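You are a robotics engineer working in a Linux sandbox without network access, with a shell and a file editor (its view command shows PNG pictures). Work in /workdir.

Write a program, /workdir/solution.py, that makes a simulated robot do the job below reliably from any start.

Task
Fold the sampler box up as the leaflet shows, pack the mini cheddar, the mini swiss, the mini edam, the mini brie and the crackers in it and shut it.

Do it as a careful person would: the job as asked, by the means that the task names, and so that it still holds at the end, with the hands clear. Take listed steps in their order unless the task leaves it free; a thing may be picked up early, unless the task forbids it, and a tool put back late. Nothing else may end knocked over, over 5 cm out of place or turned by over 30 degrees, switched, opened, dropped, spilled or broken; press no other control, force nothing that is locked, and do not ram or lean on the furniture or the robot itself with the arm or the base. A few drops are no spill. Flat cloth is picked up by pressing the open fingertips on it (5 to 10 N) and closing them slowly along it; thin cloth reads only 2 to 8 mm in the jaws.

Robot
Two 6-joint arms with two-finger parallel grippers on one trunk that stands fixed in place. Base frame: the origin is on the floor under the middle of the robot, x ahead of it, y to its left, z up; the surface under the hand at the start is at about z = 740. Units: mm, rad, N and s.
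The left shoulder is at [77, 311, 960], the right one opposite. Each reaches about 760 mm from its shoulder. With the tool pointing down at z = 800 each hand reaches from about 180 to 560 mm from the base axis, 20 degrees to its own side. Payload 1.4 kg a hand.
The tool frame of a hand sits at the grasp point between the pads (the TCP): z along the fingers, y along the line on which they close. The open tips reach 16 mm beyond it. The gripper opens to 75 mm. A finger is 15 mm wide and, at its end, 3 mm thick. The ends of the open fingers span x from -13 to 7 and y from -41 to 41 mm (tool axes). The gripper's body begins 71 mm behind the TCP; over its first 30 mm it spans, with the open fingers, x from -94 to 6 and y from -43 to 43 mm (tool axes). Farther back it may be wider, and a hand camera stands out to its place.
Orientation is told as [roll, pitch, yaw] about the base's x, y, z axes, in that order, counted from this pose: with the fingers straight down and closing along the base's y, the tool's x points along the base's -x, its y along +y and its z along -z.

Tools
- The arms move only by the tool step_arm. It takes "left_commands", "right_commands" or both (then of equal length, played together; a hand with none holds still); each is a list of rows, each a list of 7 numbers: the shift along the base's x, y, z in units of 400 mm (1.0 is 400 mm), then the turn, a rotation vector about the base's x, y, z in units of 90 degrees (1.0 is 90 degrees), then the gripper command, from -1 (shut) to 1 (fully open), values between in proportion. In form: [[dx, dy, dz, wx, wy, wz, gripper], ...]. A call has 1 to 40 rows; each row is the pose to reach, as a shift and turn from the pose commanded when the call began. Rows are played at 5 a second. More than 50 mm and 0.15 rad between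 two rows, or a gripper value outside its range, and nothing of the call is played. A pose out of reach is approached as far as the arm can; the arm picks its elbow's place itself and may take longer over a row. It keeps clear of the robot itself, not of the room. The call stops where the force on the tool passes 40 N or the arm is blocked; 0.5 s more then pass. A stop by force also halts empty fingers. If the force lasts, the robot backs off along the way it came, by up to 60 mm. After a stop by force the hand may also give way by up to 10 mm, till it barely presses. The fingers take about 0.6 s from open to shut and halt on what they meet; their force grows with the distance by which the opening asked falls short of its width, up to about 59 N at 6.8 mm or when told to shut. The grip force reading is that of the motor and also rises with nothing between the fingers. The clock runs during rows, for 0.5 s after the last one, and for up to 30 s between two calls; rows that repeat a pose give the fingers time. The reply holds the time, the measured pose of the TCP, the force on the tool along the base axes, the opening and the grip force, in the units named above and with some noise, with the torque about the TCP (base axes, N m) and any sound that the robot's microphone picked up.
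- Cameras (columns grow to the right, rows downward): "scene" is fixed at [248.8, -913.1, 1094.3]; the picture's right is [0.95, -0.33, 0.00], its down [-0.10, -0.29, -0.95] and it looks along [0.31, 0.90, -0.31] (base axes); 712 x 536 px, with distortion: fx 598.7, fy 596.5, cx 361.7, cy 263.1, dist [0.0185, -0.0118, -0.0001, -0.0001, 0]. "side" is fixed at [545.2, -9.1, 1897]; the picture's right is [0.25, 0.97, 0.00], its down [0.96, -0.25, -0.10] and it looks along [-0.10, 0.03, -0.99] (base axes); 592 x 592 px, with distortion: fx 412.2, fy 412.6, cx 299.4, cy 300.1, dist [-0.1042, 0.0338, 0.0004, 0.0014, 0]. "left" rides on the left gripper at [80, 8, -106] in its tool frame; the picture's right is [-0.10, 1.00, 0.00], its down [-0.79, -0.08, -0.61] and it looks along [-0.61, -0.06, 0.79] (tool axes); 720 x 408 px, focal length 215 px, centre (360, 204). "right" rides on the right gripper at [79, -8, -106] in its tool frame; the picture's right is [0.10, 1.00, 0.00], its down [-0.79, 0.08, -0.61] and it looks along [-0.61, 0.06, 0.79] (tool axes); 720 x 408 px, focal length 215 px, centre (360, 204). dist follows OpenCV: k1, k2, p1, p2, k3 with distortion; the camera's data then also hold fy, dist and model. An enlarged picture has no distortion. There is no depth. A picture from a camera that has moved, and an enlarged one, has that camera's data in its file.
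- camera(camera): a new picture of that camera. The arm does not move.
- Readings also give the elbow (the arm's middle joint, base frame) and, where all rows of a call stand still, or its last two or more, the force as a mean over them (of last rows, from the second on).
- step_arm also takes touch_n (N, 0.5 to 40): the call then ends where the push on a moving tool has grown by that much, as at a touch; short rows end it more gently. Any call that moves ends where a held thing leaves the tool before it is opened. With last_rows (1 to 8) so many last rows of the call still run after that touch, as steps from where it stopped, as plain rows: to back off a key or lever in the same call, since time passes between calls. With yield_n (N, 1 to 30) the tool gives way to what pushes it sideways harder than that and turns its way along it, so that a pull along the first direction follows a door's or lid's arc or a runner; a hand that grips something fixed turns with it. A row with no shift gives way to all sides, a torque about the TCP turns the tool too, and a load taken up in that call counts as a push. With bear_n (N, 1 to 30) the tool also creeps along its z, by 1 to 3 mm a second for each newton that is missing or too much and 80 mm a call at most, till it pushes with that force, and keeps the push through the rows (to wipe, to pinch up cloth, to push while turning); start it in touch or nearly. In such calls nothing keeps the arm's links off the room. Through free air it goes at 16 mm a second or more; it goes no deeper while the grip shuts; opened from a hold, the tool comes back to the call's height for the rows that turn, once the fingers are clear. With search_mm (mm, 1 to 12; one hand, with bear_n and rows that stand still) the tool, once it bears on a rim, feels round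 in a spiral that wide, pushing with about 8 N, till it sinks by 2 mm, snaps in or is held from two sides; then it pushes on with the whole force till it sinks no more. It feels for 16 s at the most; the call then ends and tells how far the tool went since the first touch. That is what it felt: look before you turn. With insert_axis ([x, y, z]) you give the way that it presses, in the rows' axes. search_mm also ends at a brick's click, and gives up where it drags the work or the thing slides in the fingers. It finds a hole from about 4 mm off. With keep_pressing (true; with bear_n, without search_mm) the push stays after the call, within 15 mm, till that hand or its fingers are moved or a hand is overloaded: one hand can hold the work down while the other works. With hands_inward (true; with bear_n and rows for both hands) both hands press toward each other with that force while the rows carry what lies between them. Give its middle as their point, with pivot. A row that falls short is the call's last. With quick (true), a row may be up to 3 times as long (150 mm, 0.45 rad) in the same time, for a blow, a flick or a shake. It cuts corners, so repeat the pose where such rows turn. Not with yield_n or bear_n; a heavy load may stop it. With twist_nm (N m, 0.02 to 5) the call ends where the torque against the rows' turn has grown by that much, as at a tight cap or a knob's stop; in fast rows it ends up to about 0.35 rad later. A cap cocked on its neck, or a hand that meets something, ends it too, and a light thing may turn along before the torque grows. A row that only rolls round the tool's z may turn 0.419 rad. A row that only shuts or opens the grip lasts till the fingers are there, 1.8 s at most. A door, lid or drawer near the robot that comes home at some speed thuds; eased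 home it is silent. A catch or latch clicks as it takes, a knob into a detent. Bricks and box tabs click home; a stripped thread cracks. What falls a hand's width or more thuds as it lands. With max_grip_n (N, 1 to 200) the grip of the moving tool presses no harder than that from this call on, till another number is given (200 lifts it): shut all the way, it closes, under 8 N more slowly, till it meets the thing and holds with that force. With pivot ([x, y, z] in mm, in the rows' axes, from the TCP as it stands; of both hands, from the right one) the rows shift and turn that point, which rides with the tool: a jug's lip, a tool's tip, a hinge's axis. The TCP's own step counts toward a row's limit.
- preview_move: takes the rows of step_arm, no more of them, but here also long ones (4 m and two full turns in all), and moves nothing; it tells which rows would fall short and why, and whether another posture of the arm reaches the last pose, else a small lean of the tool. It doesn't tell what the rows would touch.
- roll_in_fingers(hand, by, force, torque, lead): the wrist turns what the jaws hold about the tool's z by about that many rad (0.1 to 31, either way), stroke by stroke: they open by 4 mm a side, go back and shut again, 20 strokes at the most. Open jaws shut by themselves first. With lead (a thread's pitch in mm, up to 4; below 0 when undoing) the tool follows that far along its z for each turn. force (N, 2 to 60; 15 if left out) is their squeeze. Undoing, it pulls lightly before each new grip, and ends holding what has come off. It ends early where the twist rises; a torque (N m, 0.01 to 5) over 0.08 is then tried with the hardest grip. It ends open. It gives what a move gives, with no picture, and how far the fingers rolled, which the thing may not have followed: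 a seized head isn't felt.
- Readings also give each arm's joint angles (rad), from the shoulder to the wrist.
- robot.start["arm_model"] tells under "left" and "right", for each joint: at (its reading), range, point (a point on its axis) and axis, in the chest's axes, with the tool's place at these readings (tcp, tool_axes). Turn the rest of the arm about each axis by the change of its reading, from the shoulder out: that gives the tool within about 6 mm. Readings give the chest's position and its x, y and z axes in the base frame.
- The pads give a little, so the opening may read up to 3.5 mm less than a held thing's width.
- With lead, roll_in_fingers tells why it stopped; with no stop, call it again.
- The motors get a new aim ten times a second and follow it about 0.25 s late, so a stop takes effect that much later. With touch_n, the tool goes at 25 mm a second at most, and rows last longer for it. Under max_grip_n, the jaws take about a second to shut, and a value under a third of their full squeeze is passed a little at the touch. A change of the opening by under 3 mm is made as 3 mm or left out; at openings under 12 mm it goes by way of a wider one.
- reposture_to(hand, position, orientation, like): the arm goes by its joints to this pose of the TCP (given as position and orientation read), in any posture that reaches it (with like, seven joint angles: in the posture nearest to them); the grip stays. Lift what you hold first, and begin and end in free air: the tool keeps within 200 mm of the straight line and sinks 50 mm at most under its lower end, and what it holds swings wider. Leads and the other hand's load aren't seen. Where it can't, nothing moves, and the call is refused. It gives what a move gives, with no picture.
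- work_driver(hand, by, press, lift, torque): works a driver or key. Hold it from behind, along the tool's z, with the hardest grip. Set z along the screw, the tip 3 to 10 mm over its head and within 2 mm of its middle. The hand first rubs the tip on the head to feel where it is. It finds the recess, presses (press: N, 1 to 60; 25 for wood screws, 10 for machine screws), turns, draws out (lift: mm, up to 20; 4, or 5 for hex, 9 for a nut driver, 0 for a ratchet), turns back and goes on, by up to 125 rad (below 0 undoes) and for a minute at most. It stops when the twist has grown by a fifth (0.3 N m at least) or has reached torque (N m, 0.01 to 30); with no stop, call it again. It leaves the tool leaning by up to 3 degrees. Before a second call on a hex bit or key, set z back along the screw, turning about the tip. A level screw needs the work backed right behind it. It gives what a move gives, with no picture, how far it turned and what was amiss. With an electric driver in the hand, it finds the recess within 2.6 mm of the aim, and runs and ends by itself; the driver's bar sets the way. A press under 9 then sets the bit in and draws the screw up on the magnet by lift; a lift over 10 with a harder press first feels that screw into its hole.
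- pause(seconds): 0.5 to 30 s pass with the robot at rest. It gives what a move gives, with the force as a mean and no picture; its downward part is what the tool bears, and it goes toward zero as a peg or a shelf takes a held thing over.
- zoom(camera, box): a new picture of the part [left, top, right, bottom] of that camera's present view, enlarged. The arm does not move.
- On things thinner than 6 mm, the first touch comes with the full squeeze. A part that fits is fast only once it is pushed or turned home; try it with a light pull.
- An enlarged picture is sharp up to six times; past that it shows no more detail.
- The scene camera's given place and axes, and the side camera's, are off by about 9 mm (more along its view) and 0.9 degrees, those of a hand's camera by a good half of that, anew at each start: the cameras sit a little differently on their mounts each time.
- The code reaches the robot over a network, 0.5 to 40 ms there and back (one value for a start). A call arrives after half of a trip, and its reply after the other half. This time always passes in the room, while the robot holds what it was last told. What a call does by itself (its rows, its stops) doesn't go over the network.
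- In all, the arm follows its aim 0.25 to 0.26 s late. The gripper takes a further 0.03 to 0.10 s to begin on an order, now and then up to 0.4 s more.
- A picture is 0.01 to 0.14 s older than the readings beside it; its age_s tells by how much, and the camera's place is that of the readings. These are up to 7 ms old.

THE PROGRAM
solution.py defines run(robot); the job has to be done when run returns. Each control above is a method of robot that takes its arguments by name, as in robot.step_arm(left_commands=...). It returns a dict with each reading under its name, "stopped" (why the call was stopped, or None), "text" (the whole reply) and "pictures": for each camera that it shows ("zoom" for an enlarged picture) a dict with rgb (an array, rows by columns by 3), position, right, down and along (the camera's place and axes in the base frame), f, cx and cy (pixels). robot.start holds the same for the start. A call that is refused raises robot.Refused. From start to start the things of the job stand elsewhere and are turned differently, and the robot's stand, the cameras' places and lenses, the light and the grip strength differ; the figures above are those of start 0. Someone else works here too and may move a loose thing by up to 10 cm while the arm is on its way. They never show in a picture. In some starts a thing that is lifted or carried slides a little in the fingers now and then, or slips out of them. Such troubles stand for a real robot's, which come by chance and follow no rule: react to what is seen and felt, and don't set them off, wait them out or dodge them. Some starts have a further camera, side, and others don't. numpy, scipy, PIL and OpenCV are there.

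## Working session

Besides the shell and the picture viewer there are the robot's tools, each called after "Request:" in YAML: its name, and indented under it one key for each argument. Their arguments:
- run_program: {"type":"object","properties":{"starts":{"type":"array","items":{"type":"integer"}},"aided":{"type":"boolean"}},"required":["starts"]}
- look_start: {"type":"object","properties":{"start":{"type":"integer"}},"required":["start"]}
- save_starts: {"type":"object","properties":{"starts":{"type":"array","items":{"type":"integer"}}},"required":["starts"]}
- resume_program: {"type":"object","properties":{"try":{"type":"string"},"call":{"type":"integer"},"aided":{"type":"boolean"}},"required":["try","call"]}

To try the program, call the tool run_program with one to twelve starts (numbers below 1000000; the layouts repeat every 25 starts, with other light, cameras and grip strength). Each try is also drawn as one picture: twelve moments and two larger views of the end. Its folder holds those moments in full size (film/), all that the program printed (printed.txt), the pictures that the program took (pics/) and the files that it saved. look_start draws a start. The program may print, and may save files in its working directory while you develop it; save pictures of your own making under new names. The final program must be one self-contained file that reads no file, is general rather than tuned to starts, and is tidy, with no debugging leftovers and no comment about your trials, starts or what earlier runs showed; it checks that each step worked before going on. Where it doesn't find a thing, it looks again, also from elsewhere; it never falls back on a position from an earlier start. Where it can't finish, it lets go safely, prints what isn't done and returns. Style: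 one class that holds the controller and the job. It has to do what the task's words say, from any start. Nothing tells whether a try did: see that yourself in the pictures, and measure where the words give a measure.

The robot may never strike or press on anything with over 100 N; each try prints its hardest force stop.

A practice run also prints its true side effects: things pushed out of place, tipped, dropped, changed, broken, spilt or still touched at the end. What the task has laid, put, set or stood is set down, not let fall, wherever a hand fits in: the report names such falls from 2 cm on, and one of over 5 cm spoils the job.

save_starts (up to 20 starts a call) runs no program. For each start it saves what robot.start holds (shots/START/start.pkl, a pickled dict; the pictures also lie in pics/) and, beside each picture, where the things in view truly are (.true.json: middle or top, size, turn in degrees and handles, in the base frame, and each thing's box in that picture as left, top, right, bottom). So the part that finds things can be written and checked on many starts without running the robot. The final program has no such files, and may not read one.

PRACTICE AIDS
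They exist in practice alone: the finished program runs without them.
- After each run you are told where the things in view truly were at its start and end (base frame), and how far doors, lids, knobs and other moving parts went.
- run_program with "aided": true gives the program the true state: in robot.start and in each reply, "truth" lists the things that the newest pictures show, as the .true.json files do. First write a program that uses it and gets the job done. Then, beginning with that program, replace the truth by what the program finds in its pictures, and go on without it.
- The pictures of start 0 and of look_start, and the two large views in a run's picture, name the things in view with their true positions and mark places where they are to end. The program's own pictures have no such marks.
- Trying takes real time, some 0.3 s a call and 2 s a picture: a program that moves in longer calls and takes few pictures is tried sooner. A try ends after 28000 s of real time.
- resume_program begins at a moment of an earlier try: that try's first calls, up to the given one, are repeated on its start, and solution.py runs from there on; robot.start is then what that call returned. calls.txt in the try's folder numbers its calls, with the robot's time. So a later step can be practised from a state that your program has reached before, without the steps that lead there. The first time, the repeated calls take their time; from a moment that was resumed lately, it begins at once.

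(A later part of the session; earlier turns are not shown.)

```bash
cd /workdir; cat dev/core.py
```

```text
import re
from types import SimpleNamespace

import cv2
import numpy as np
from scipy.optimize import least_squares
from scipy.spatial.transform import Rotation

HANDS = ("left", "right")
OTHER = {"left": "right", "right": "left"}
TABLE = 740.0
CARD = 3.0
UP = np.array([0.0, 0.0, 1.0])
DOWN = np.diag([-1.0, 1.0, -1.0])
JOINTS = [0, 1, 3, 4, 5, 6]
rad = np.radians

# Joint servos: gain (N m / rad), dead band of friction, its growth with load, flex and play.
GAIN = np.array([80.0, 80.0, 80.0, 10.0, 10.0, 10.0])
BAND = rad([0.38, 0.52, 0.95, 0.78, 0.72, 0.80])
BAND_PER_NM = rad([0.0, 0.10, 0.0, 0.4, 0.6, 0.0])
FLEX_PER_NM = rad([0.06, 0.05, 0.07, 0.6, 0.5, 0.5])
PLAY = rad([0.18, 0.07, 0.03, 0.08, 0.12, 0.11])
HURRY = np.array([0, 0, 0, 0.6, 0.6, 0.6])
STAND_LEAN = rad(-0.8)


def mirrored(poly, sx, sy=1):
    points = [(sx * x, sy * y) for x, y in poly]
    return points if sx * sy > 0 else points[::-1]


def symmetric(half):
    return half + mirrored(half, -1)


def blank_panels():
    """The flat blank: name -> (parent, point on the crease, crease axis, outline).

    The origin is the middle of the floor; x runs across the blank and y toward the lid."""
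    side = [(96.5, -98.2), (149.8, -98.2), (149.8, 98.2), (96.5, 98.2)]
    ear = [(99.7, 98.2), (147.7, 98.2), (147.7, 138.6), (137.5, 158.2), (99.7, 158.2)]
    wing = [(91.8, 161.2), (100.5, 162.8), (109.5, 168.3), (118.8, 178.5), (127.5, 191.5),
            (136.8, 210), (136.8, 322.5), (91.8, 341.2)]
    inner = [(35.3, -212.6), (39, -215.7), (68, -215.7), (71.7, -212.6), (90.5, -212.6), (93.7, -161.3)]
    panels = {
        "base": (None, (0, 0), (0, 0), symmetric([(96.5, -101.6), (96.5, 101.5)])),
        "front": ("base", (0, -101.6), (-1, 0), symmetric([(98, -154.7), (98, -101.6)])),
        "top": ("front", (0, -154.7), (-1, 0), symmetric([(93.7, -161.3), (94, -154.7)])),
        "inner": ("top", (0, -161.3), (-1, 0), symmetric(inner)),
        "back": ("base", (0, 101.5), (1, 0), symmetric([(96.5, 101.5), (96.5, 154.4)])),
        "lid": ("back", (0, 154.4), (1, 0), symmetric([(92.5, 154.4), (92.5, 347.5)])),
        "flap": ("lid", (0, 347.5), (1, 0), symmetric([(87.3, 347.5), (75.2, 392)])),
    }
    for s, tag in ((1, "+"), (-1, "-")):
        panels["side" + tag] = ("base", (96.5 * s, 0), (0, -s), mirrored(side, s))
        panels["fear" + tag] = ("side" + tag, (0, -98.2), (-1, 0), mirrored(ear, s, -1))
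        panels["bear" + tag] = ("side" + tag, (0, 98.2), (1, 0), mirrored(ear, s))
        panels["wing" + tag] = ("lid", (91.8 * s, 0), (0, -s), mirrored(wing, s))
    return {name: SimpleNamespace(parent=parent, point=np.array([*point, 0.0]), axis=np.array([*axis, 0.0]),
                                  outline=np.array(outline, np.float32))
            for name, (parent, point, axis, outline) in panels.items()}


PANELS = blank_panels()
CREASES = list(PANELS)[1:]


def unit(v):
    v = np.asarray(v, float)
    return v / np.maximum(np.linalg.norm(v, axis=-1, keepdims=True), 1e-12)


def turn(v):
    return Rotation.from_rotvec(v).as_matrix()


def turn_of(R):
    return Rotation.from_matrix(R).as_rotvec()


def running_turns(R):
    """Rotation vectors of a smooth sequence of rotations, without a jump at half a turn."""
    turns = turn_of(R)
    for i in range(1, len(turns)):
        if np.linalg.norm(turns[i] - turns[i - 1]) > np.pi:
            turns[i] -= 2 * np.pi * unit(turns[i])
    return turns


def apply(R, v):
    return (R @ np.asarray(v, float)[..., None])[..., 0]


def nearest_rotation(M):
    u, _, vt = np.linalg.svd(M)
    return u @ vt


def angle_about(axis, a, b):
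    return np.arctan2(np.sum(axis * np.cross(a, b), -1),
                      np.sum(a * b, -1) - np.sum(a * axis, -1) * np.sum(b * axis, -1))


def axes_from(z, x):
    z = unit(z)
    x = unit(x - z * np.sum(x * z, -1, keepdims=True))
    return np.stack([x, np.cross(z, x), z], -1)


def arm_from(model, chest):
    points = np.array(model["point"])[JOINTS] + chest
    axes = unit(np.array(model["axis"])[JOINTS])
    tcp, tool = np.array(model["tcp"]) + chest, nearest_rotation(np.array(model["tool_axes"]).T)
    wrist = points[4] + axes[4] * ((points[5] - points[4]) @ axes[4])
    return SimpleNamespace(at=np.array(model["at"])[JOINTS], range=np.array(model["range"])[JOINTS], points=points,
                           axes=axes, tcp=tcp, tool=tool, wrist=wrist, offset=np.zeros(6), stand=(np.eye(3), np.zeros(3)))


def forward(arm, q):
    """Tool place and axes, joint points and joint axes for joint angles of shape (..., 6)."""
    q = np.asarray(q, float)
    R, t = np.broadcast_to(arm.stand[0], q.shape[:-1] + (3, 3)), np.broadcast_to(arm.stand[1], q.shape[:-1] + (3,))
    steps = turn(((q - arm.at)[..., None] * arm.axes).reshape(-1, 3)).reshape(q.shape + (3, 3))
    points, axes = [], []
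    for i in range(6):
        points.append(R @ arm.points[i] + t)
        axes.append(R @ arm.axes[i])
        R = R @ steps[..., i, :, :]
        t = points[-1] - R @ arm.points[i]
    return R @ arm.tcp + t, R @ arm.tool, np.stack(points, -2), np.stack(axes, -2)


def inverse(arm, p, R):
    """Elbow-up joint angles for poses (n, 3), (n, 3, 3), and how far (rad) each stays inside the limits."""
    p, R = (p - arm.stand[1]) @ arm.stand[0], arm.stand[0].T @ R
    normal, foot = arm.axes[1], arm.points[0]
    radial = np.cross(normal, UP)
    wrist = p + R @ (arm.tool.T @ (arm.wrist - arm.tcp))
    swing = angle_about(UP, radial, wrist - foot)
    back = turn(-swing[:, None] * UP)
    wrist, rest = apply(back, wrist - foot) + foot, back @ R @ arm.tool.T
    tilt_axis = unit(np.cross(normal, rest @ arm.axes[5])) * np.sign(np.cross(normal, arm.axes[5]) @ arm.axes[4])
    pitch = angle_about(normal, arm.axes[4], tilt_axis)
    rest = turn(-pitch[:, None] * normal) @ rest
    tilt = angle_about(arm.axes[4], arm.axes[5], rest @ arm.axes[5])
    rest = turn(-tilt[:, None] * arm.axes[4]) @ rest
    roll = angle_about(arm.axes[5], arm.tool[:, 0], rest @ arm.tool[:, 0])

    def flat(v):
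        return v @ radial - 1j * v[..., 2]

    upper, fore = flat(arm.points[2] - arm.points[1]), flat(arm.points[3] - arm.points[2])
    goal = flat(wrist - arm.points[1]) - flat(arm.wrist - arm.points[3]) * np.exp(1j * pitch)
    cosine = (abs(goal) ** 2 - abs(upper) ** 2 - abs(fore) ** 2) / (2 * abs(upper) * abs(fore))
    bend = np.arccos(np.clip(cosine, -1, 1))
    elbow = bend - np.angle(fore / upper)
    shoulder = np.angle(goal / (upper + fore * np.exp(1j * elbow)))
    change = np.stack([swing * arm.axes[0][2], shoulder, elbow, pitch - shoulder - elbow, tilt, roll], -1)
    middle = arm.range.mean(1)
    q = (arm.at + change - middle + np.pi) % (2 * np.pi) - np.pi + middle
    room = np.minimum(q - arm.range[:, 0], arm.range[:, 1] - q).min(-1)
    return q, np.minimum(room, np.where(cosine < 1, bend - 0.2, 0.8 - cosine))


def gravity_torque(arm, q):
    p, R, points, axes = forward(arm, q)
    masses = ((1, (points[..., 1, :] + points[..., 2, :]) / 2, 1.47),
              (2, (points[..., 2, :] + points[..., 3, :]) / 2, 0.98),
              (3, (points[..., 3, :] + points[..., 4, :]) / 2, 0.47),
              (4, points[..., 5, :], 0.40), (5, p + R @ np.array([-35.0, 0, -90]), 0.70))
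    lever = np.cross(UP, axes)
    return sum(-9.81e-3 * kg * np.sum(lever * (centre[..., None, :] - points), -1) * (np.arange(6) <= link)
               for link, centre, kg in masses)


def push_offsets(arm, q, pushes):
    """How far the joint commands must lead for the tool to give a force (N) and a torque about the TCP (N mm)."""
    p, _, points, axes = forward(arm, q)
    torques = np.cross(p[..., None, :] - points, pushes[..., None, :3]) + pushes[..., None, 3:]
    return np.sum(axes * torques, -1) / 1000 * (1 / GAIN + FLEX_PER_NM)


HAND_BALLS = np.array([[-45, 0, -166, 35], [-45, 0, -125, 35], [80, 0, -110, 18]]
                      + [[x, y, -80, 30] for x in (-70, -18) for y in (-20, 20)]
                      + [[-5, y, z, 22] for y in (-20, 20) for z in (0, -40)], float)


def arm_balls(arm, q):
    """Balls (..., n, 3) with radii that cover the arm and half the room that it keeps from the other one."""
    p, R, points, axes = forward(arm, q)
    normal, wrist = axes[..., 1, :], points[..., 4, :]
    shoulder, elbow, fore = (points[..., i, :] - normal * np.sum((points[..., i, :] - wrist) * normal, -1, keepdims=True)
                             for i in (1, 2, 3))
    crook = elbow + 30 * np.cross(unit(fore - elbow), normal)
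    links = ([(shoulder + u * (elbow - shoulder), 56) for u in (0.5, 0.7, 0.85)] + [(elbow, 68), (fore, 54), (wrist, 48)]
             + [(crook + u * (fore - crook), 45) for u in np.arange(0.15, 0.95, 0.15)] + [((fore + wrist) / 2, 48)])
    hand = p[..., None, :] + HAND_BALLS[:, :3] @ np.swapaxes(R, -1, -2)
    return np.concatenate([np.stack([c for c, _ in links], -2), hand], -2), np.r_[[r for _, r in links], HAND_BALLS[:, 3]]


def apart(a, b):
    """Free room between two sets of balls."""
    return (np.linalg.norm(a[0][..., :, None, :] - b[0][..., None, :, :], axis=-1) - a[1][:, None] - b[1]).min((-1, -2))


def chest_room(balls):
    centres, radii = balls
    beyond = np.maximum([-200, -430, 800] - centres, centres - [174, 430, 895])
    return (np.linalg.norm(np.maximum(beyond, 0), axis=-1) + np.minimum(beyond.max(-1), 0) - radii)[..., 3:].min(-1)


def camera_of(picture):
    return nearest_rotation(np.array([picture[k] for k in ("right", "down", "along")]).T), np.array(picture["position"])


def project(picture, pose, points):
    d = (points - pose[1]) @ pose[0]
    x, y = d[..., 0] / np.maximum(d[..., 2], 1.0), d[..., 1] / np.maximum(d[..., 2], 1.0)
    if "dist" in picture:
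        k1, k2, p1, p2, k3 = picture["dist"]
        r = np.minimum(x * x + y * y, 1.5)
        gain = 1 + r * (k1 + r * (k2 + r * k3))
        x, y = x * gain + 2 * p1 * x * y + p2 * (r + 2 * x * x), y * gain + p1 * (r + 2 * y * y) + 2 * p2 * x * y
    return np.stack([picture["cx"] + picture["f"] * x, picture["cy"] + picture.get("fy", picture["f"]) * y], -1)


def in_view(picture, pose, points, border=3, uv=None):
    uv = project(picture, pose, points) if uv is None else uv
    height, width = picture["rgb"].shape[:2]
    return (((points - pose[1]) @ pose[0][:, 2] > 30) & (uv > border).all(-1)
            & (uv[..., 0] < width - border) & (uv[..., 1] < height - border))


def sample(image, uv):
    uv = uv.astype(np.float32) - np.float32(0.5)
    return cv2.remap(image, uv[..., 0], uv[..., 1], cv2.INTER_LINEAR, borderMode=cv2.BORDER_REPLICATE)


def colour_masks(picture):
    """Pixels that have the colour of card, and pixels that have the colour of the table."""
    smooth = cv2.GaussianBlur(picture["rgb"].astype(np.float32), (0, 0), 1.0)
    red, green, blue = np.moveaxis(smooth, 2, 0)
    total = red + green + blue + 10
    card = ((red - green) / total > 0.03) & ((green - blue) / total > 0.015) & (total > 110) & (blue / total > 0.17)
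    return card.astype(np.float32), ((green - red) / total > 0.05).astype(np.float32) * (green > blue)


def box_frame(place):
    return turn(UP * place[2]), np.array([place[0], place[1], TABLE])


def flat_outline(step=5.0):
    points, directions = [], []
    for panel in PANELS.values():
        for a, b in zip(panel.outline, np.roll(panel.outline, -1, 0)):
            along, count = unit(b - a), int(np.linalg.norm(b - a) // step)
            for i in range(count):
                p = a + (b - a) * (i + 0.5) / count
                outside = (float(p[0] + 6 * along[1]), float(p[1] - 6 * along[0]))
                if all(cv2.pointPolygonTest(q.outline, outside, False) < 0 for q in PANELS.values()):
                    points.append([*p, CARD])
                    directions.append([*along, 0])
    return np.array(points), np.array(directions)


FLAT_POINTS, FLAT_DIRECTIONS = flat_outline()


def locate_blank(views, near=None, cell=5.0):
    """Coarse place (x, y, yaw) of the flat blank from (picture, pose) pairs, with the share that matches."""
    xs, ys = np.arange(-150, 1100, cell), np.arange(-800, 800, cell)
    ground = np.stack(np.broadcast_arrays(xs[:, None], ys[None], TABLE + CARD), -1)
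    votes = np.zeros(ground.shape[:2], np.float32)
    for picture, pose in views:
        card, table = colour_masks(picture)
        votes += sample(card - table, project(picture, pose, ground)) * in_view(picture, pose, ground)
    votes = np.clip(votes, -1, 1)
    half, best = int(430 / cell), (-np.inf, None)
    padded = cv2.copyMakeBorder(votes, half, half, half, half, cv2.BORDER_CONSTANT, value=0)
    for yaw in rad(np.arange(0, 360, 2.0)) if near is None else near[2] + rad(np.arange(-12, 13, 2.0)):
        shape = np.zeros((2 * half + 1,) * 2, np.uint8)
        for panel in PANELS.values():
            corners = (panel.outline @ turn(UP * yaw)[:2, :2].T / cell + half)[:, ::-1]
            cv2.fillPoly(shape, [np.round(corners * 16).astype(np.int32)], 1, shift=4)
        kernel = 2.0 * shape - cv2.dilate(shape, np.ones((13, 13), np.uint8))
        score = cv2.matchTemplate(padded, kernel.astype(np.float32), cv2.TM_CCORR) / np.abs(kernel).sum()
        i, j = np.unravel_index(score.argmax(), score.shape)
        best = max(best, (score[i, j], (xs[i], ys[j], yaw)), key=lambda b: b[0])
    return np.array(best[1]), best[0]


def fit_camera_to_blank(picture, pose, place, reach=45):
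    """Camera pose from the flat blank's outline, with its information matrix; None if too little of it shows."""
    frame, origin = box_frame(place)
    points, directions = origin + FLAT_POINTS @ frame.T, FLAT_DIRECTIONS @ frame.T
    red = picture["rgb"][..., 0].astype(np.float32)
    card, table = colour_masks(picture)
    card = cv2.GaussianBlur(card, (0, 0), 1.0)
    R, t = pose
    for span in [s for s in (45, 35, 25, 16, 10, 6, 3, 2, 2) if s <= reach]:
        uv = project(picture, (R, t), points)
        normal = unit(project(picture, (R, t), points + directions / 2) - uv)[:, ::-1] * [-1, 1]
        step = 0.5 if span > 4 else 0.25
        offsets, k = np.arange(-span - 2, span + 2.01, step), int(0.75 / step)
        lines = uv[:, None] + normal[:, None] * offsets[:, None]
        profile = sample(card * 120 if span > 4 else red, lines)
        drop = np.pad(profile[:, :-2 * k] - profile[:, 2 * k:], ((0, 0), (k, k)))
        score = drop * sample(table, lines + 6 * normal[:, None]) * (sample(card, lines - 3 * normal[:, None]) > 0.5)
        found, strength = peaks(score * np.exp(-0.5 * (offsets / span) ** 2), drop, offsets)
        good = (strength > 8) & in_view(picture, (R, t), points)
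        if good.sum() < 40:
            return None
        targets, sigma = (uv + normal * found[:, None])[good], max(0.3, span / 5)

        def misfit(x):
            seen = project(picture, (turn(x[3:]) @ R, t + x[:3]), points[good])
            return np.sum((seen - targets) * normal[good], 1)

        for _ in range(4):
            r, J = linearise(misfit, [0.1] * 3 + [1e-4] * 3)
            weight = 1 / (sigma ** 2 + r ** 2)
            information = J.T @ (J * weight[:, None])
            x = -np.linalg.solve(information + np.diag([1 / 25] * 3 + [1e3] * 3), J.T @ (weight * r))
            R, t = turn(x[3:]) @ R, t + x[:3]
    return SimpleNamespace(R=R, t=t, information=information, count=good.sum()) if np.median(abs(r)) < 0.5 else None


def peaks(score, value, offsets):
    """For each row, the offset with the best score, refined on value, and that score."""
    rows, j = np.arange(len(score)), np.clip(score.argmax(1), 1, len(offsets) - 2)
    before, here, after = value[rows, j - 1], value[rows, j], value[rows, j + 1]
    shift = 0.5 * (before - after) / np.minimum(before - 2 * here + after, -1e-6)
    return offsets[j] + (offsets[1] - offsets[0]) * np.clip(shift, -1, 1), score[rows, j]


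def linearise(function, steps):
    value = function(np.zeros(len(steps)))
    return value, np.array([(function(e * h) - value) / h for e, h in zip(np.eye(len(steps)), steps)]).T


class Setback(Exception):
    """A step did not go as planned."""


class Rig:
    carrying = False

    def __init__(self, robot):
        self.robot = robot
        self.reply = robot.start
        chest = np.array(robot.start["chest position"])
        self.nominal, self.arms = ({h: arm_from(robot.start["arm_model"][h], chest) for h in HANDS} for _ in range(2))
        self.command = {h: self.read_joints(h) for h in HANDS}
        self.opening = {h: robot.start[h + "_finger_gap"] for h in HANDS}
        self.pushes, self.trim, self.leads = ({h: np.zeros(6) for h in HANDS} for _ in range(3))
        self.bands = dict.fromkeys(HANDS, BAND)
        self.mounts, self.fixed = {}, {}
        for name, picture in robot.start["pictures"].items():
            R, t = camera_of(picture)
            if name in HANDS:
                p, tool = self.read_pose(name)
                self.mounts[name] = (tool.T @ R, tool.T @ (t - p))
            else:
                self.fixed[name] = (R, t)
        self.place = None
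        self.angles = dict.fromkeys(CREASES, 0.0)

    # ---- readings

    def read_pose(self, h):
        return (np.array(self.reply[h + "_position"]),
                Rotation.from_euler("xyz", self.reply[h + "_orientation"]).as_matrix() @ DOWN)

    def read_joints(self, h):
        """The read joint angles, refined by the read tool pose."""
        (p, R), q = self.read_pose(h), np.array(self.reply[h + "_joint angles"])[JOINTS]
        here, axes_here, points, axes = forward(self.nominal[h], q)
        J = np.vstack([np.cross(axes, here - points).T, 130 * axes.T])
        return q + np.linalg.solve(J.T @ J + 150 ** 2 * np.eye(6), J.T @ np.r_[p - here, 130 * turn_of(R @ axes_here.T)])

    def give(self, h, q, lag):
        """What flex and play add to the read joint angles when the command leads them by lag."""
        load = GAIN * (lag - np.clip(lag, -1.5 * BAND, 1.5 * BAND))
        return FLEX_PER_NM * (gravity_torque(self.arms[h], q) - load) - PLAY * np.tanh(2 * lag / BAND)

    def joints(self, h):
        q = self.read_joints(h)
        return q + self.arms[h].offset + self.give(h, q, self.command[h] - q)

    def pose(self, h):
        return forward(self.arms[h], self.joints(h))[:2]

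    def gap(self, h):
        return self.reply[h + "_finger_gap"]

    def force(self, h):
        return np.array(self.reply.get(h + "_mean force", self.reply[h + "_contact_force"]))

    # ---- motion

    def call(self, name, **arguments):
        reply = getattr(self.robot, name)(**arguments)
        if "left_position" in reply:
            self.reply = reply
        return reply

    def commands_for(self, h, path, pushes=None):
        """Joint commands that lead the true joints along path against friction, pushing with pushes (N)."""
        arm = self.arms[h]
        torque = gravity_torque(arm, path)
        bands = self.bands[h] + BAND_PER_NM * np.abs(torque)
        extra = np.zeros_like(path) if pushes is None else push_offsets(arm, path, pushes)
        here = self.joints(h)
        lead, commands = self.leads[h], []
        for q, weight, band, push in zip(path, torque, bands, extra):
            moving = np.abs(q - here) > rad(0.08)
            lead = np.where(moving, np.sign(q - here), 0.7 * lead)
            here = np.where(moving, q, here)
            commands.append(q - arm.offset - FLEX_PER_NM * weight + lead * (band + PLAY) + push + self.trim[h])
        self.leads[h], commands = lead, np.array(commands)
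        commands[:-1] += HURRY * np.diff(path, axis=0)
        return np.clip(commands, arm.range[:, 0] + 0.01, arm.range[:, 1] - 0.01)

    def learn(self, h, before, most=7.0, unloaded=False):
        """Take from the last move what the joints need beyond their friction, up to a force of most (N)."""
        arm, q = self.arms[h], self.read_joints(h)
        band = self.bands[h] + BAND_PER_NM * np.abs(gravity_torque(arm, q))
        stretch = 1 + GAIN * FLEX_PER_NM
        drive = self.command[h] - q - (push_offsets(arm, q, self.pushes[h]) + self.trim[h]) / stretch
        way = np.sign(self.leads[h]) * ((q - before) * self.leads[h] > rad(0.15))
        surplus = np.where(way != 0, drive - way * band, drive - np.clip(drive, -band, band))
        if unloaded:
            self.bands[h] = np.clip(self.bands[h] + 0.15 * way * surplus, 0.5 * BAND, 2 * BAND)
        p, _, points, axes = forward(arm, q)
        limit = most * np.linalg.norm(np.cross(axes, p - points), axis=1) / 1000 / GAIN + rad(0.5)
        self.trim[h] = np.clip(self.trim[h] + 0.75 * stretch * surplus, -limit, limit)

    def play(self, plans, hold=0, **options):
        """Play {hand: (joint commands, openings)} in step; rows that are too long are split."""
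        count = max(len(q) for q, _ in plans.values())
        todo = {h: np.c_[q, np.broadcast_to(gaps, len(q))][np.minimum(np.arange(count + hold), len(q) - 1)]
                for h, (q, gaps) in plans.items()}
        for _ in range(30):
            todo, arguments = self.split_rows(todo), {}
            for h, rows in todo.items():
                (p0, R0), (p, R) = (forward(self.nominal[h], q)[:2] for q in (self.command[h], rows[:40, :6]))
                arguments[h + "_commands"] = np.c_[(p - p0) / 400, running_turns(R @ R0.T) / (np.pi / 2),
                                                   np.clip(rows[:40, 6] / 37.5 - 1, -1, 1)].tolist()
            stopped, played = self.call("step_arm", **arguments, **options)["stopped"], len(p)
            if stopped:
                played = min(int(re.search(r"row (\d+)|$", stopped).group(1) or played), played) - 1
            for h, rows in todo.items():
                self.command[h], self.opening[h] = rows[max(played - 1, 0), :6], rows[max(played - 1, 0), 6]
                todo[h] = rows[played:]
            if stopped:
                wanted, self.command = self.command, {h: self.read_joints(h) for h in HANDS}
                if self.carrying or "left the tool" not in stopped:
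                    self.pushes, self.trim = ({h: np.zeros(6) for h in HANDS} for _ in range(2))
                    raise Setback(stopped)
                for h in set(HANDS) - set(todo):
                    self.play({h: (wanted[h][None], self.opening[h])}, 1)
            if not any(map(len, todo.values())):
                return
        raise Setback("the arm keeps stopping")

    def split_rows(self, todo):
        table = {h: np.vstack([np.r_[self.command[h], self.opening[h]], rows]) for h, rows in todo.items()}
        parts = 1
        for h, rows in table.items():
            p, R = forward(self.arms[h], rows[:, :6])[:2]
            turns = np.linalg.norm(turn_of(R[1:] @ R[:-1].transpose(0, 2, 1)), axis=1)
            parts = np.maximum(parts, np.ceil(np.maximum(np.linalg.norm(np.diff(p, axis=0), axis=1) / 45, turns / 0.14)))
        times = np.concatenate([i + np.arange(1, n + 1) / n for i, n in enumerate(parts)])
        return {h: np.array([np.interp(times, np.arange(len(rows)), c) for c in rows.T]).T for h, rows in table.items()}

    def joint_line(self, h, start, goal, step=32.0):
        p, R = forward(self.arms[h], np.linspace(start, goal, 9))[:2]
        span = max(np.linalg.norm(np.diff(p, axis=0), axis=1).max() / step,
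                   np.linalg.norm(turn_of(R[1:] @ R[:-1].transpose(0, 2, 1)), axis=1).max() / 0.125)
        return np.linspace(start, goal, int(8 * span) + 2)[1:]

    def swing(self, goals, gaps=None, hold=1):
        """Move hands straight in joint space to true joint angles."""
        gaps = {**self.opening, **(gaps or {})}
        self.play({h: (self.commands_for(h, self.joint_line(h, self.joints(h), q)), gaps[h]) for h, q in goals.items()}, hold)

    def solve(self, h, p, R):
        q, room = inverse(self.arms[h], np.array([p], float), np.array([R]))
        return q[0] if room[0] > 0 else None

    # ---- pictures

    def camera_pose(self, name):
        if name not in HANDS:
            return self.fixed[name]
        (p, tool), (R, t) = self.pose(name), self.mounts[name]
        return tool @ R, p + tool @ t

    def look(self, name):
        return self.call("camera", camera=name)["pictures"][name], self.camera_pose(name)

    def look_close(self, name, points, margin=12):
        """An enlarged picture that frames the points."""
        whole, pose = self.robot.start["pictures"][name], self.camera_pose(name)
        size = np.array(whole["rgb"].shape[1::-1], float)
        uv = project(whole, pose, np.asarray(points))
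        low, high = np.clip(uv.min(0) - margin, 0, size), np.clip(uv.max(0) + margin, 0, size)
        half = size * np.clip(((high - low) / size).max(), 1 / 6, 1) / 2
        centre = np.clip((low + high) / 2, half, size - half)
        box = [int(v) for v in np.r_[centre - half, centre + half]]
        return self.call("zoom", camera=name, box=box)["pictures"]["zoom"], pose

    # ---- calibration

    def park(self, h):
        foot = self.arms[h].points[0]
        outward = unit([1.0, 0.8 * np.sign(foot[1]), 0.0])
        return self.solve(h, np.r_[(foot + 270 * outward)[:2], TABLE + 250], axes_from(-UP, -outward))

    def survey_postures(self, h, count=6):
        """Varied postures from which the hand's camera sees much of the blank."""
        rng, n = np.random.default_rng(0), 3000
        frame, origin = box_frame(self.place)
        outline = origin + FLAT_POINTS[::6] @ frame.T
        side = np.sign(self.arms[h].points[0][1])
        p = np.c_[rng.uniform(260, 500, n), side * rng.uniform(-40, 260, n), TABLE + rng.uniform(70, 170, n)]
        R = turn(np.c_[rng.uniform(-0.5, 0.5, (n, 2)), np.zeros(n)]) @ turn(rng.uniform(-3, 3, (n, 1)) * UP) @ DOWN
        q, room = inverse(self.arms[h], p, R)
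        mount, eye = self.mounts[h]
        local = (outline - (p + R @ eye)[:, None]) @ (R @ mount)
        x, y = local[..., 0] / local[..., 2], local[..., 1] / local[..., 2]
        seen = ((local[..., 2] > 0) & (abs(x) < 1.55) & (y > -0.85) & (y < np.where(abs(x) < 0.8, -0.05, 0.85))).mean(1)
        options = q[(room > 0.15) & ((p + R @ eye)[:, 2] > TABLE + 130) & (seen > 0.45)]
        chosen = [options.mean(0)]
        for _ in range(count):
            apart = np.linalg.norm((options[:, None] - np.array(chosen)) * [1.5, 1, 1, 1.3, 1.5, 0.6], axis=2).min(1)
            chosen.append(options[apart.argmax()])
        return sorted(chosen[1:], key=lambda q: q[5])

    def survey(self):
        """Find the blank, and from it the joints' offsets and the cameras' true places."""
        self.swing({h: self.park(h) for h in HANDS}, dict.fromkeys(HANDS, 75.0))
        self.place, match = locate_blank([self.look(name) for name in self.fixed])
        sightings = []
        for h in HANDS:
            for q in self.survey_postures(h):
                self.swing({h: q}, hold=2)
                fit = self.sight_blank(*self.look(h))
                if fit:
                    read = self.read_joints(h)
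                    sightings.append((h, read + self.give(h, read, self.command[h] - read), fit))
            self.swing({h: self.park(h)})
        rms = self.calibrate_arms(sightings)
        frame, origin = box_frame(self.place)
        for name in self.fixed:
            fit = self.sight_blank(*self.look_close(name, origin + FLAT_POINTS @ frame.T, margin=30))
            if fit:
                self.fixed[name] = (fit.R, fit.t)
        return match, len(sightings), rms

    def sight_blank(self, picture, pose):
        """Where the camera must be for the flat blank to lie at its supposed place."""
        seen, _ = locate_blank([(picture, pose)], near=self.place)
        fit = fit_camera_to_blank(picture, pose, seen, reach=25)
        if fit:
            (frame, origin), (seen_frame, seen_origin) = box_frame(self.place), box_frame(seen)
            spin = frame @ seen_frame.T
            both = np.kron(np.eye(2), spin)
            fit.R, fit.t = spin @ fit.R, spin @ (fit.t - seen_origin) + origin
            fit.information = both @ fit.information @ both.T
        return fit

    def calibrate_arms(self, sightings):
        frame, origin = box_frame(self.place)
        scatter = np.diag([0.4 ** 2] * 3 + [rad(0.15) ** 2] * 3)
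        roots = [np.linalg.cholesky(np.linalg.inv(scatter + 4 * np.linalg.inv(fit.information))).T
                 for _, _, fit in sightings]
        spread = np.r_[40, 40, rad(4), np.tile(np.r_[rad([0.7, 1.3, 1.0, 2, 1.5, 2.5]), 3, 3, 3, rad([0.35] * 3),
                                                     7, 3, 3, rad([0.2, 0.4])], 2)]

        def unpack(x, h):
            own, foot = x[3 + 17 * HANDS.index(h):][:17], self.arms[h].points[0]
            lean = turn([own[15], own[16] + STAND_LEAN, 0.0])
            self.arms[h].offset, self.arms[h].stand = own[:6], (lean, foot + own[12:15] - lean @ foot)
            return turn(own[9:12]) @ self.mounts[h][0], self.mounts[h][1] + own[6:9]

        def misfit(scaled):
            x, out = scaled * spread, [scaled]
            spin, mounts = turn(UP * x[2]), {h: unpack(x, h) for h in HANDS}
            for (h, q, fit), root in zip(sightings, roots):
                p, tool = forward(self.arms[h], q + self.arms[h].offset)[:2]
                seen = spin @ (fit.t - origin) + origin + np.r_[x[:2], 0]
                out.append(root @ np.r_[p + tool @ mounts[h][1] - seen, turn_of(tool @ mounts[h][0] @ (spin @ fit.R).T)])
            return np.concatenate(out)

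        result = least_squares(misfit, np.zeros(len(spread)), loss="soft_l1", f_scale=2.0)
        x = result.x * spread
        self.place = self.place + x[:3]
        self.mounts = {h: unpack(x, h) for h in HANDS}
        return np.sqrt(np.mean(result.fun[len(spread):] ** 2))
```

```bash
cd /workdir; cat dev/plan.py; cat dev/pack.py
```

```text
from itertools import product
from core import *

TIP = 15.0


def panel_frames(place, angles):
    """Axes and origin of each panel's mid-plane for crease angles in degrees."""
    frame, origin = box_frame(place)
    frames = {"base": (frame, origin + UP * CARD / 2)}
    for name in CREASES:
        panel = PANELS[name]
        (R, t), step = frames[panel.parent], turn(panel.axis * rad(angles[name]))
        frames[name] = (R @ step, t + R @ (panel.point - step @ panel.point))
    return frames


def finger_balls():
    balls = []
    for z in (14, 8, 1, -8, -19, -32, -52):
        r, heel = 1.5 + 0.15 * (15 - z), np.interp(z, [-44, -35, -20, 0, 16], [-95, -62, -40, -20, -7])
        balls += [(x, r, z, r) for x in np.linspace(heel + r, 7 - r, int((7 - heel) / max(2 * r, 8)) + 1)]
    return np.array(balls)


FINGER_BALLS = finger_balls()
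BODY_BALLS = np.array([[x, y, -78, 22] for x in (-75, -45, -15) for y in (-22, 22)]
                      + [[-45, 0, z, 32] for z in (-110, -145, -180)]
                      + [[15, 0, -122, 12], [45, 0, -122, 12], [87, 0, -117, 22]], float)
IS_TIP = np.r_[FINGER_BALLS[:, 2] > 0, FINGER_BALLS[:, 2] > 0, np.zeros(len(BODY_BALLS), bool)]


def hand_balls(p, R, gap):
    """Centres (..., n, 3) and radii of balls that fill the hand."""
    side = np.r_[np.ones(len(FINGER_BALLS)), -np.ones(len(FINGER_BALLS)), np.zeros(len(BODY_BALLS))]
    balls = np.vstack([FINGER_BALLS, FINGER_BALLS * [1, -1, 1, 1], BODY_BALLS])
    local = balls[:, :3] + (np.asarray(gap, float)[..., None] * side / 2)[..., None] * [0, 1, 0]
    return p[..., None, :] + local @ np.swapaxes(R, -1, -2), balls[:, 3]


def block_room(block, centres, radii):
    """Free room between each ball and a block (axes, middle, half sizes)."""
    R, middle, half = block
    beyond = np.abs((centres - middle) @ R) - half
    return np.linalg.norm(np.maximum(beyond, 0), axis=-1) + np.minimum(beyond.max(-1), 0) - radii


def panel_block(name, frame):
    low, high = PANELS[name].outline.min(0), PANELS[name].outline.max(0)
    return frame[0], frame[1] + frame[0] @ np.r_[(low + high) / 2, 0], np.r_[(high - low) / 2, CARD / 2]


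def key(point, axes, gap, push=(0, 0, 0), step=6.0, touch=(0, 0), angles=None, couple=0.0, opening=None):
    """A pose on a stroke: the spot touch (tool x, finger -1, 0 or 1) of the fingertips is at point and pushes."""
    offset = np.array([touch[0], touch[1] * gap / 2, TIP])
    lever = axes @ offset
    return SimpleNamespace(p=point - lever, R=axes, gap=gap, push=np.r_[push, np.cross(lever, push) + couple], step=step,
                           offset=offset, angles=angles or {}, opening=gap if opening is None else opening)


def hand_axes(closing, lean=0.0, pitch=0.0, flip=1, skew=0.0):
    """Tool axes with the finger flip on the side closing, the hand leaning to that side and pitched to its camera."""
    closing = turn(UP * rad(skew)) @ unit(closing * [1, 1, 0])
    upright = np.stack([np.cross(flip * closing, -UP), flip * closing, -UP], -1)
    return turn(np.cross(UP, closing) * rad(lean)) @ upright @ turn([0, -rad(pitch), 0])


def low_corner(pitch):
    return float(np.interp(pitch, [-4, 4], [-5, 5.5]))


class Planner(Rig):
    blocks = ()
    table_edge = 255.0

    def frames(self, **angles):
        return panel_frames(self.place, {**self.angles, **angles})

    def spot(self, name, x, y, z=0.0, **angles):
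        R, t = self.frames(**angles)[name]
        return t + R @ [x, y, z]

    def rate(self, h, strokes, touched=(), blocks=(), pressed=()):
        """Joint angles and the least margin (about 1 is enough) of strokes with equally many keys."""
        shape = (len(strokes), len(strokes[0]))
        p, R, gap, push = (np.array([[getattr(k, n) for k in keys] for keys in strokes]) for n in ("p", "R", "gap", "push"))
        q, room = inverse(self.arms[h], p.reshape(-1, 3), R.reshape(-1, 3, 3))
        q = q.reshape(*shape, 6)
        sent, limits = q + push_offsets(self.arms[h], q, push), self.arms[h].range
        room = np.minimum(room.reshape(shape), np.minimum(sent - limits[:, 0], limits[:, 1] - sent).min(-1) + 0.05)
        margin = np.where(np.abs(np.diff(q, axis=1)).max((1, 2), initial=0) < 1, room.min(1) / 0.12, -1)
        live = np.flatnonzero(margin > 0)
        if len(live):
            margin[live] = np.minimum(margin[live], chest_room(arm_balls(self.arms[h], sent[live])).min(1) / 22)
            centres, radii = hand_balls(p[live], R[live], gap[live])
            room = (centres[..., 2] - radii - TABLE)[..., ~IS_TIP].min((1, 2))
            for block in [*self.blocks, *blocks]:
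                room = np.minimum(room, block_room(block, centres, radii).min((1, 2)))
            for i, k in enumerate(strokes[0]):
                for name, frame in self.frames(**k.angles).items():
                    if name not in pressed:
                        rooms = block_room(panel_block(name, frame), centres[:, i], radii)
                        room = np.minimum(room, rooms[:, ~IS_TIP].min(1) + 7 if name in touched else rooms.min(1))
            margin[live] = np.minimum(margin[live], room / 4)
        return q, sent, margin

    def options(self, h, family, choices, touched=(), keep=40, blocks=(), pressed=()):
        """The best strokes of a family over all combinations of choices ({name: {value: cost}})."""
        picks = [dict(zip(choices, values)) for values in product(*choices.values())]
        if not picks:
            return []
        strokes = [family(**pick) for pick in picks]
        costs = np.array([sum(choices[n][v] for n, v in pick.items()) for pick in picks])
        q, sent, margin = self.rate(h, strokes, touched, blocks, pressed)
        score = merit(margin) - costs
        return [SimpleNamespace(hand=h, keys=strokes[i], q=q[i], sent=sent[i], margin=margin[i], cost=costs[i], pick=picks[i])
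                for i in np.argsort(-score)[:keep] if margin[i] > 0]

    def swept(self, keys):
        """Blocks that fill the room which the panels pass through during a stroke."""
        last, blocks = self.frames(), []
        for k in keys:
            for name, frame in self.frames(**k.angles).items():
                if np.abs(frame[0] - last[name][0]).max() > 0.15:
                    R, middle, half = panel_block(name, frame)
                    blocks.append((R, middle, half + 4))
                    last[name] = frame
        return blocks

    def best_pair(self, movers, holders, cost=None):
        """The stroke and the other hand's hold that go best together, with their merit."""
        best = (-np.inf, None, None)
        if not movers or not holders:
            return best
        held = [arm_balls(self.arms[holders[0].hand], np.array([getattr(o, n)[-1] for o in holders])) for n in ("q", "sent")]
        for mover in movers:
            margin = np.minimum(mover.margin, [o.margin for o in holders])
            costs = mover.cost + np.array([o.cost + (cost(mover, o) if cost else 0) for o in holders])
            live = np.flatnonzero(merit(margin) - costs > best[0])
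            if len(live):
                some = np.linspace(0, len(mover.q) - 1, 5).astype(int)
                for q, (centres, radii), spare in zip((mover.q, mover.sent), held, (0, 25)):
                    room = apart(arm_balls(self.arms[mover.hand], q[some]), (centres[live, None], radii)).min(1)
                    margin[live] = np.minimum(margin[live], (room - spare) / 22)
                score = (merit(margin) - costs)[live]
                best = max(best, (score.max(), mover, holders[live[score.argmax()]]), key=lambda b: b[0])
        return best

    def path_for(self, h, keys):
        """Joint angles, pushes and openings that lead from the present pose through the keys."""
        (p, R), gap, push = self.pose(h), self.opening[h], self.pushes[h]
        rows = []
        for k in keys:
            start, goal, spin = p + R @ k.offset, k.p + k.R @ k.offset, turn_of(k.R @ R.T)
            count = max(1, np.linalg.norm(goal - start) / k.step, np.linalg.norm(spin) / 0.1, np.linalg.norm((k.push - push)[:3]) / 7)
            for u in np.arange(1, int(count + 0.7) + 1) / int(count + 0.7):
                axes = turn(spin * u) @ R
                rows.append((start + (goal - start) * u - axes @ k.offset, axes, gap + (k.opening - gap) * u, push + (k.push - push) * u))
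            p, R, gap, push = k.p, k.R, k.opening, k.push
        p, R, gaps, pushes = map(np.array, zip(*rows))
        return inverse(self.arms[h], p, R)[0], pushes, gaps

    def miss(self, h, k):
        p, R = self.pose(h)
        return p + R @ k.offset - k.p - k.R @ k.offset

    def follow(self, strokes, hold=0, every=0, unloaded=False, most=7.0, patience=0, **options):
        """Lead hands through their keys; with every, correct the lead after each so many rows and wait for a late hand."""
        paths = {h: self.path_for(h, keys) for h, keys in strokes.items()}
        count = max(len(path[0]) for path in paths.values())
        for rows in np.array_split(np.arange(count), -(-count // every) if every else 1):
            for _ in range(1 + patience):
                plans, aims, before = {}, {}, {h: self.read_joints(h) for h in paths}
                for h, path in paths.items():
                    q, pushes, gaps = (part[np.minimum(rows, len(part) - 1)] for part in path)
                    plans[h], self.pushes[h] = (self.commands_for(h, q, pushes), gaps), pushes[-1]
                    aims[h] = forward(self.arms[h], q[-1])[0]
                self.play(plans, hold * (rows[-1] == count - 1), **options)
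                for h in paths if every else ():
                    self.learn(h, before[h], most, unloaded)
                late = max(np.linalg.norm(self.pose(h)[0] - aims[h]) for h in paths)
                if late < 4.5:
                    break
                rows = rows[-1:]
            if patience and late > 18:
                raise Setback("the hand is held off its way")

    def settle(self, h, k, tolerance=1.0, tries=4, unloaded=True, most=7.0):
        """Take out what friction has left of the way to a key."""
        for _ in range(tries):
            if np.linalg.norm(self.miss(h, k)) < tolerance:
                break
            self.follow({h: [k]}, 1, 8, unloaded, most)


    def transit_room(self, h, q, gap):
        """Free room of postures (..., 6) from the table, the box, other things, the chest and the other arm."""
        arm, other = self.arms[h], OTHER[h]
        links, (p, R) = arm_balls(arm, q), forward(arm, q)[:2]
        centres, radii = hand_balls(p, R, np.full(q.shape[:-1], gap))
        centres, radii = np.concatenate([centres, links[0][..., 3:13, :]], -2), np.r_[radii, links[1][3:13] - 12]
        room = np.minimum((centres[..., 2] - radii).min(-1) - TABLE - 10, chest_room(links) + 8)
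        for posture, spare in ((self.joints(other), 0), (self.command[other] + self.arms[other].offset, 25)):
            room = np.minimum(room, apart(links, arm_balls(self.arms[other], posture)) - spare)
        for block in [*self.blocks, *(panel_block(n, f) for n, f in self.frames().items())]:
            room = np.minimum(room, block_room(block, centres, radii).min(-1))
        return room

    def travel(self, h, goal, gap=None, hold=0):
        """Swing to a posture through free air, by way of others where the straight way is too tight."""
        gap, start = self.opening[h] if gap is None else gap, self.joints(h)
        rng, u = np.random.default_rng(0), np.linspace(0, 1, 12)[:, None]
        wide, limits = max(gap, self.opening[h]), self.arms[h].range
        ends = self.transit_room(h, np.array([start, goal]), wide)
        need = np.minimum(25, np.minimum(ends[0] - 3 + 60 * np.linspace(0, 2, 24), ends[1] - 3 + 60 * np.linspace(2, 0, 24)))
        best = (-np.inf, None)
        for spread in (0, 0.15, 0.3, 0.5, 0.8):
            count = 40 if spread else 1
            mix, drift = rng.uniform(0.2, 0.8, (count, 1)), rng.normal(0, spread, (count, 6)) + spread * np.array([0, -0.8, 0.5, 0, 0, 0])
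            vias = np.clip(start + mix * (goal - start) + drift, limits[:, 0] + 0.1, limits[:, 1] - 0.1)
            ways = np.concatenate([start + u * (vias[:, None] - start), vias[:, None] + u * (goal - vias[:, None])], 1)
            score = np.minimum((self.transit_room(h, ways, wide) - need).min(1), 0) - np.linalg.norm(drift, axis=1)
            best = max(best, (score.max(), vias[score.argmax()]), key=lambda b: b[0])
            if best[0] > -2.5:
                break
        if best[0] < -6:
            print("tight way", h, round(best[0]))
        path = np.vstack([self.joint_line(h, start, best[1]), self.joint_line(h, best[1], goal)])
        self.pushes[h], self.trim[h] = np.zeros(6), np.zeros(6)
        self.play({h: (self.commands_for(h, path), gap)}, hold)
        if hold:
            self.learn(h, self.read_joints(h) - (goal - best[1]), unloaded=True)


def merit(margin):
    return 4 * np.minimum(margin, 1) + 0.5 * np.clip(margin - 1, 0, 1.5)
from job import *

ITEM_HEIGHT = 22.0


def cuboid(length, width):
    return SimpleNamespace(outline=np.array(symmetric([(length / 2, -width / 2), (length / 2, width / 2)])), grip=0.0,
                           width=width, turns=(0, 180))


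def wedge(width):
    half = [(-37, -6.5), (29, -width / 2), (37, -13.5)]
    return SimpleNamespace(outline=np.array(half + mirrored(half, 1, -1)), grip=8.0, width=0.85 * width, turns=(0,))


ITEMS = {"edam": wedge(46), "swiss": wedge(46), "brie": wedge(48), "crackers": cuboid(75, 42), "cheddar": cuboid(66, 40)}


def item_blocks(name, pose, margin=1.0):
    (frame, origin), outline = box_frame(pose), ITEMS[name].outline
    cuts = np.linspace(outline[:, 0].min(), outline[:, 0].max(), 2 if len(outline) == 4 else 6)
    edge = outline[outline[:, 1] > 0]
    edge = edge[edge[:, 0].argsort()]
    return [(frame, origin + frame[:, 0] * (a + b) / 2 + UP * ITEM_HEIGHT / 2,
             np.r_[(b - a) / 2, np.interp([a, (a + b) / 2, b], *edge.T).max(), ITEM_HEIGHT / 2] + margin) for a, b in zip(cuts, cuts[1:])]


class Pack(Job):
    items = {}

    def grasp_options(self, h, name, pose, floor=0.0, spare=24.0, blocks=()):
        """Strokes that come down on an item at a pose, with the jaws wider than it by spare."""
        frame, origin = box_frame(pose)
        item = ITEMS[name]

        def family(flip, pitch):
            R = hand_axes(frame[:, 1], 0, pitch, flip)
            point = origin + frame[:, 0] * item.grip + UP * (floor + 5) + R[:, 0] * (low_corner(pitch) + 2)
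            down = key(point + unit(R[:, 2] * [1, 1, 0]) * 7 * abs(np.tan(rad(pitch))), R, item.width + spare, step=10, touch=(low_corner(pitch), 0))
            return [raised(down, 85), raised(down, 28, step=14), down]

        return self.options(h, family, {"flip": spread((1, -1)), "pitch": spread((-30, -15, 0, 15, 28, 38, 47), 0.015)}, ("base",), blocks=blocks)

    def slots(self, name, layout):
        near = -np.sign(np.cos(self.place[2]))
        spots = {"cheddar": [(-11 * near, 0, 0)], "crackers": [(41 * near, y, 0) for y in (48, -48)]}.get(
            name, [(41 * sx, y, 90 - 90 * sx) for sx in (1, -1) for y in (48, -48)])
        frame, origin = box_frame(self.place)
        return [np.r_[(origin + frame @ (turn(UP * rad(layout)) @ [x, y, 0] + [0, 1.5, 0]))[:2], self.place[2] + rad(layout + yaw + extra)]
                for x, y, yaw in spots for extra in ITEMS[name].turns]

    def best_move(self, name, goals, floor=0.0, spare=24.0):
        """The best grasp and set-down, by either hand, that bring an item to one of the goals."""
        best = (-np.inf, None, None, None)
        for h in HANDS:
            picks = {tuple(o.pick.values()): o for o in self.grasp_options(h, name, self.items[name])}
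            for goal in goals if picks else ():
                for put in self.grasp_options(h, name, goal, floor, spare):
                    pick = picks.get(tuple(put.pick.values()))
                    if pick:
                        best = max(best, (merit(min(pick.margin, put.margin)) - put.cost, pick, put, goal), key=lambda b: b[0])
        return best

    def fetch(self, name):
        """Slide an item that lies too far out toward the arm, with the fingertips on its top."""
        frame, origin = box_frame(self.items[name])
        top = origin + frame[:, 0] * ITEMS[name].grip + UP * ITEM_HEIGHT
        strokes = []
        for h in HANDS:
            inward = (self.arms[h].points[0] - top) * [1, 1, 0]
            way, inward = np.clip(np.linalg.norm(inward) - 500, 60, 200), unit(inward)

            def family(tilt, spin, bearing):
                pull = turn(UP * rad(bearing)) @ inward
                R = hand_axes(inward, tilt) @ turn(UP * rad(spin))
                near = key(top + 10 * UP, R, 0, step=12)
                keys = [key(top + pull * way * u, R, 0, 2 * u ** 0.1 * pull - 4 * UP, 9) for u in np.linspace(0, 1, 4)]
                last = key(top + pull * way, R, 0)
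                return [raised(near, 45, 15 * inward), near, key(top, R, 0, step=4), *keys, last, raised(last, 50)]

            strokes += self.options(h, family, {"tilt": spread((25, 35, 45, 55, 62, 69), 0.02), "spin": spread(range(0, 360, 45)),
                                                "bearing": spread((-30, -15, 0, 15, 30), 0.01)},
                                    blocks=())
        stroke = best_of(strokes)
        self.chosen("fetch", stroke)
        self.begin(stroke)
        self.run_keys(stroke.hand, stroke.keys[2:], self.watch)
        self.stand_by(stroke.hand)

    def carry(self, name, pick, put):
        h = pick.hand
        self.begin(pick)
        self.follow({h: pick.keys[2:]}, 1, 4)
        self.probe(h, pick.keys[2])
        self.follow({h: [closed(pick.keys[2])]}, 5, max_grip_n=5)
        for _ in range(3):
            if self.reply[h + "_finger_force"] < 3:
                self.call("pause", seconds=0.5)
        width = self.gap(h)
        self.say("  held", width, self.reply[h + "_finger_force"])
        self.carrying = True
        self.follow({h: [closed(pick.keys[0])]})
        self.travel(h, put.q[0], 0, 2)
        self.follow({h: [closed(put.keys[1])]}, 1, 3)
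        self.settle(h, closed(put.keys[1]))
        self.follow({h: [closed(put.keys[2])]}, 1, 4)
        self.probe(h, put.keys[2])
        self.carrying = False
        self.follow({h: [closed(put.keys[2], self.gap(h) + 8)]}, 3)
        self.follow({h: [closed(k, self.opening[h]) for k in put.keys[1::-1]]})
        self.stand_by(h)


def closed(k, opening=0.0):
    return SimpleNamespace(**{**vars(k), "opening": opening})
```

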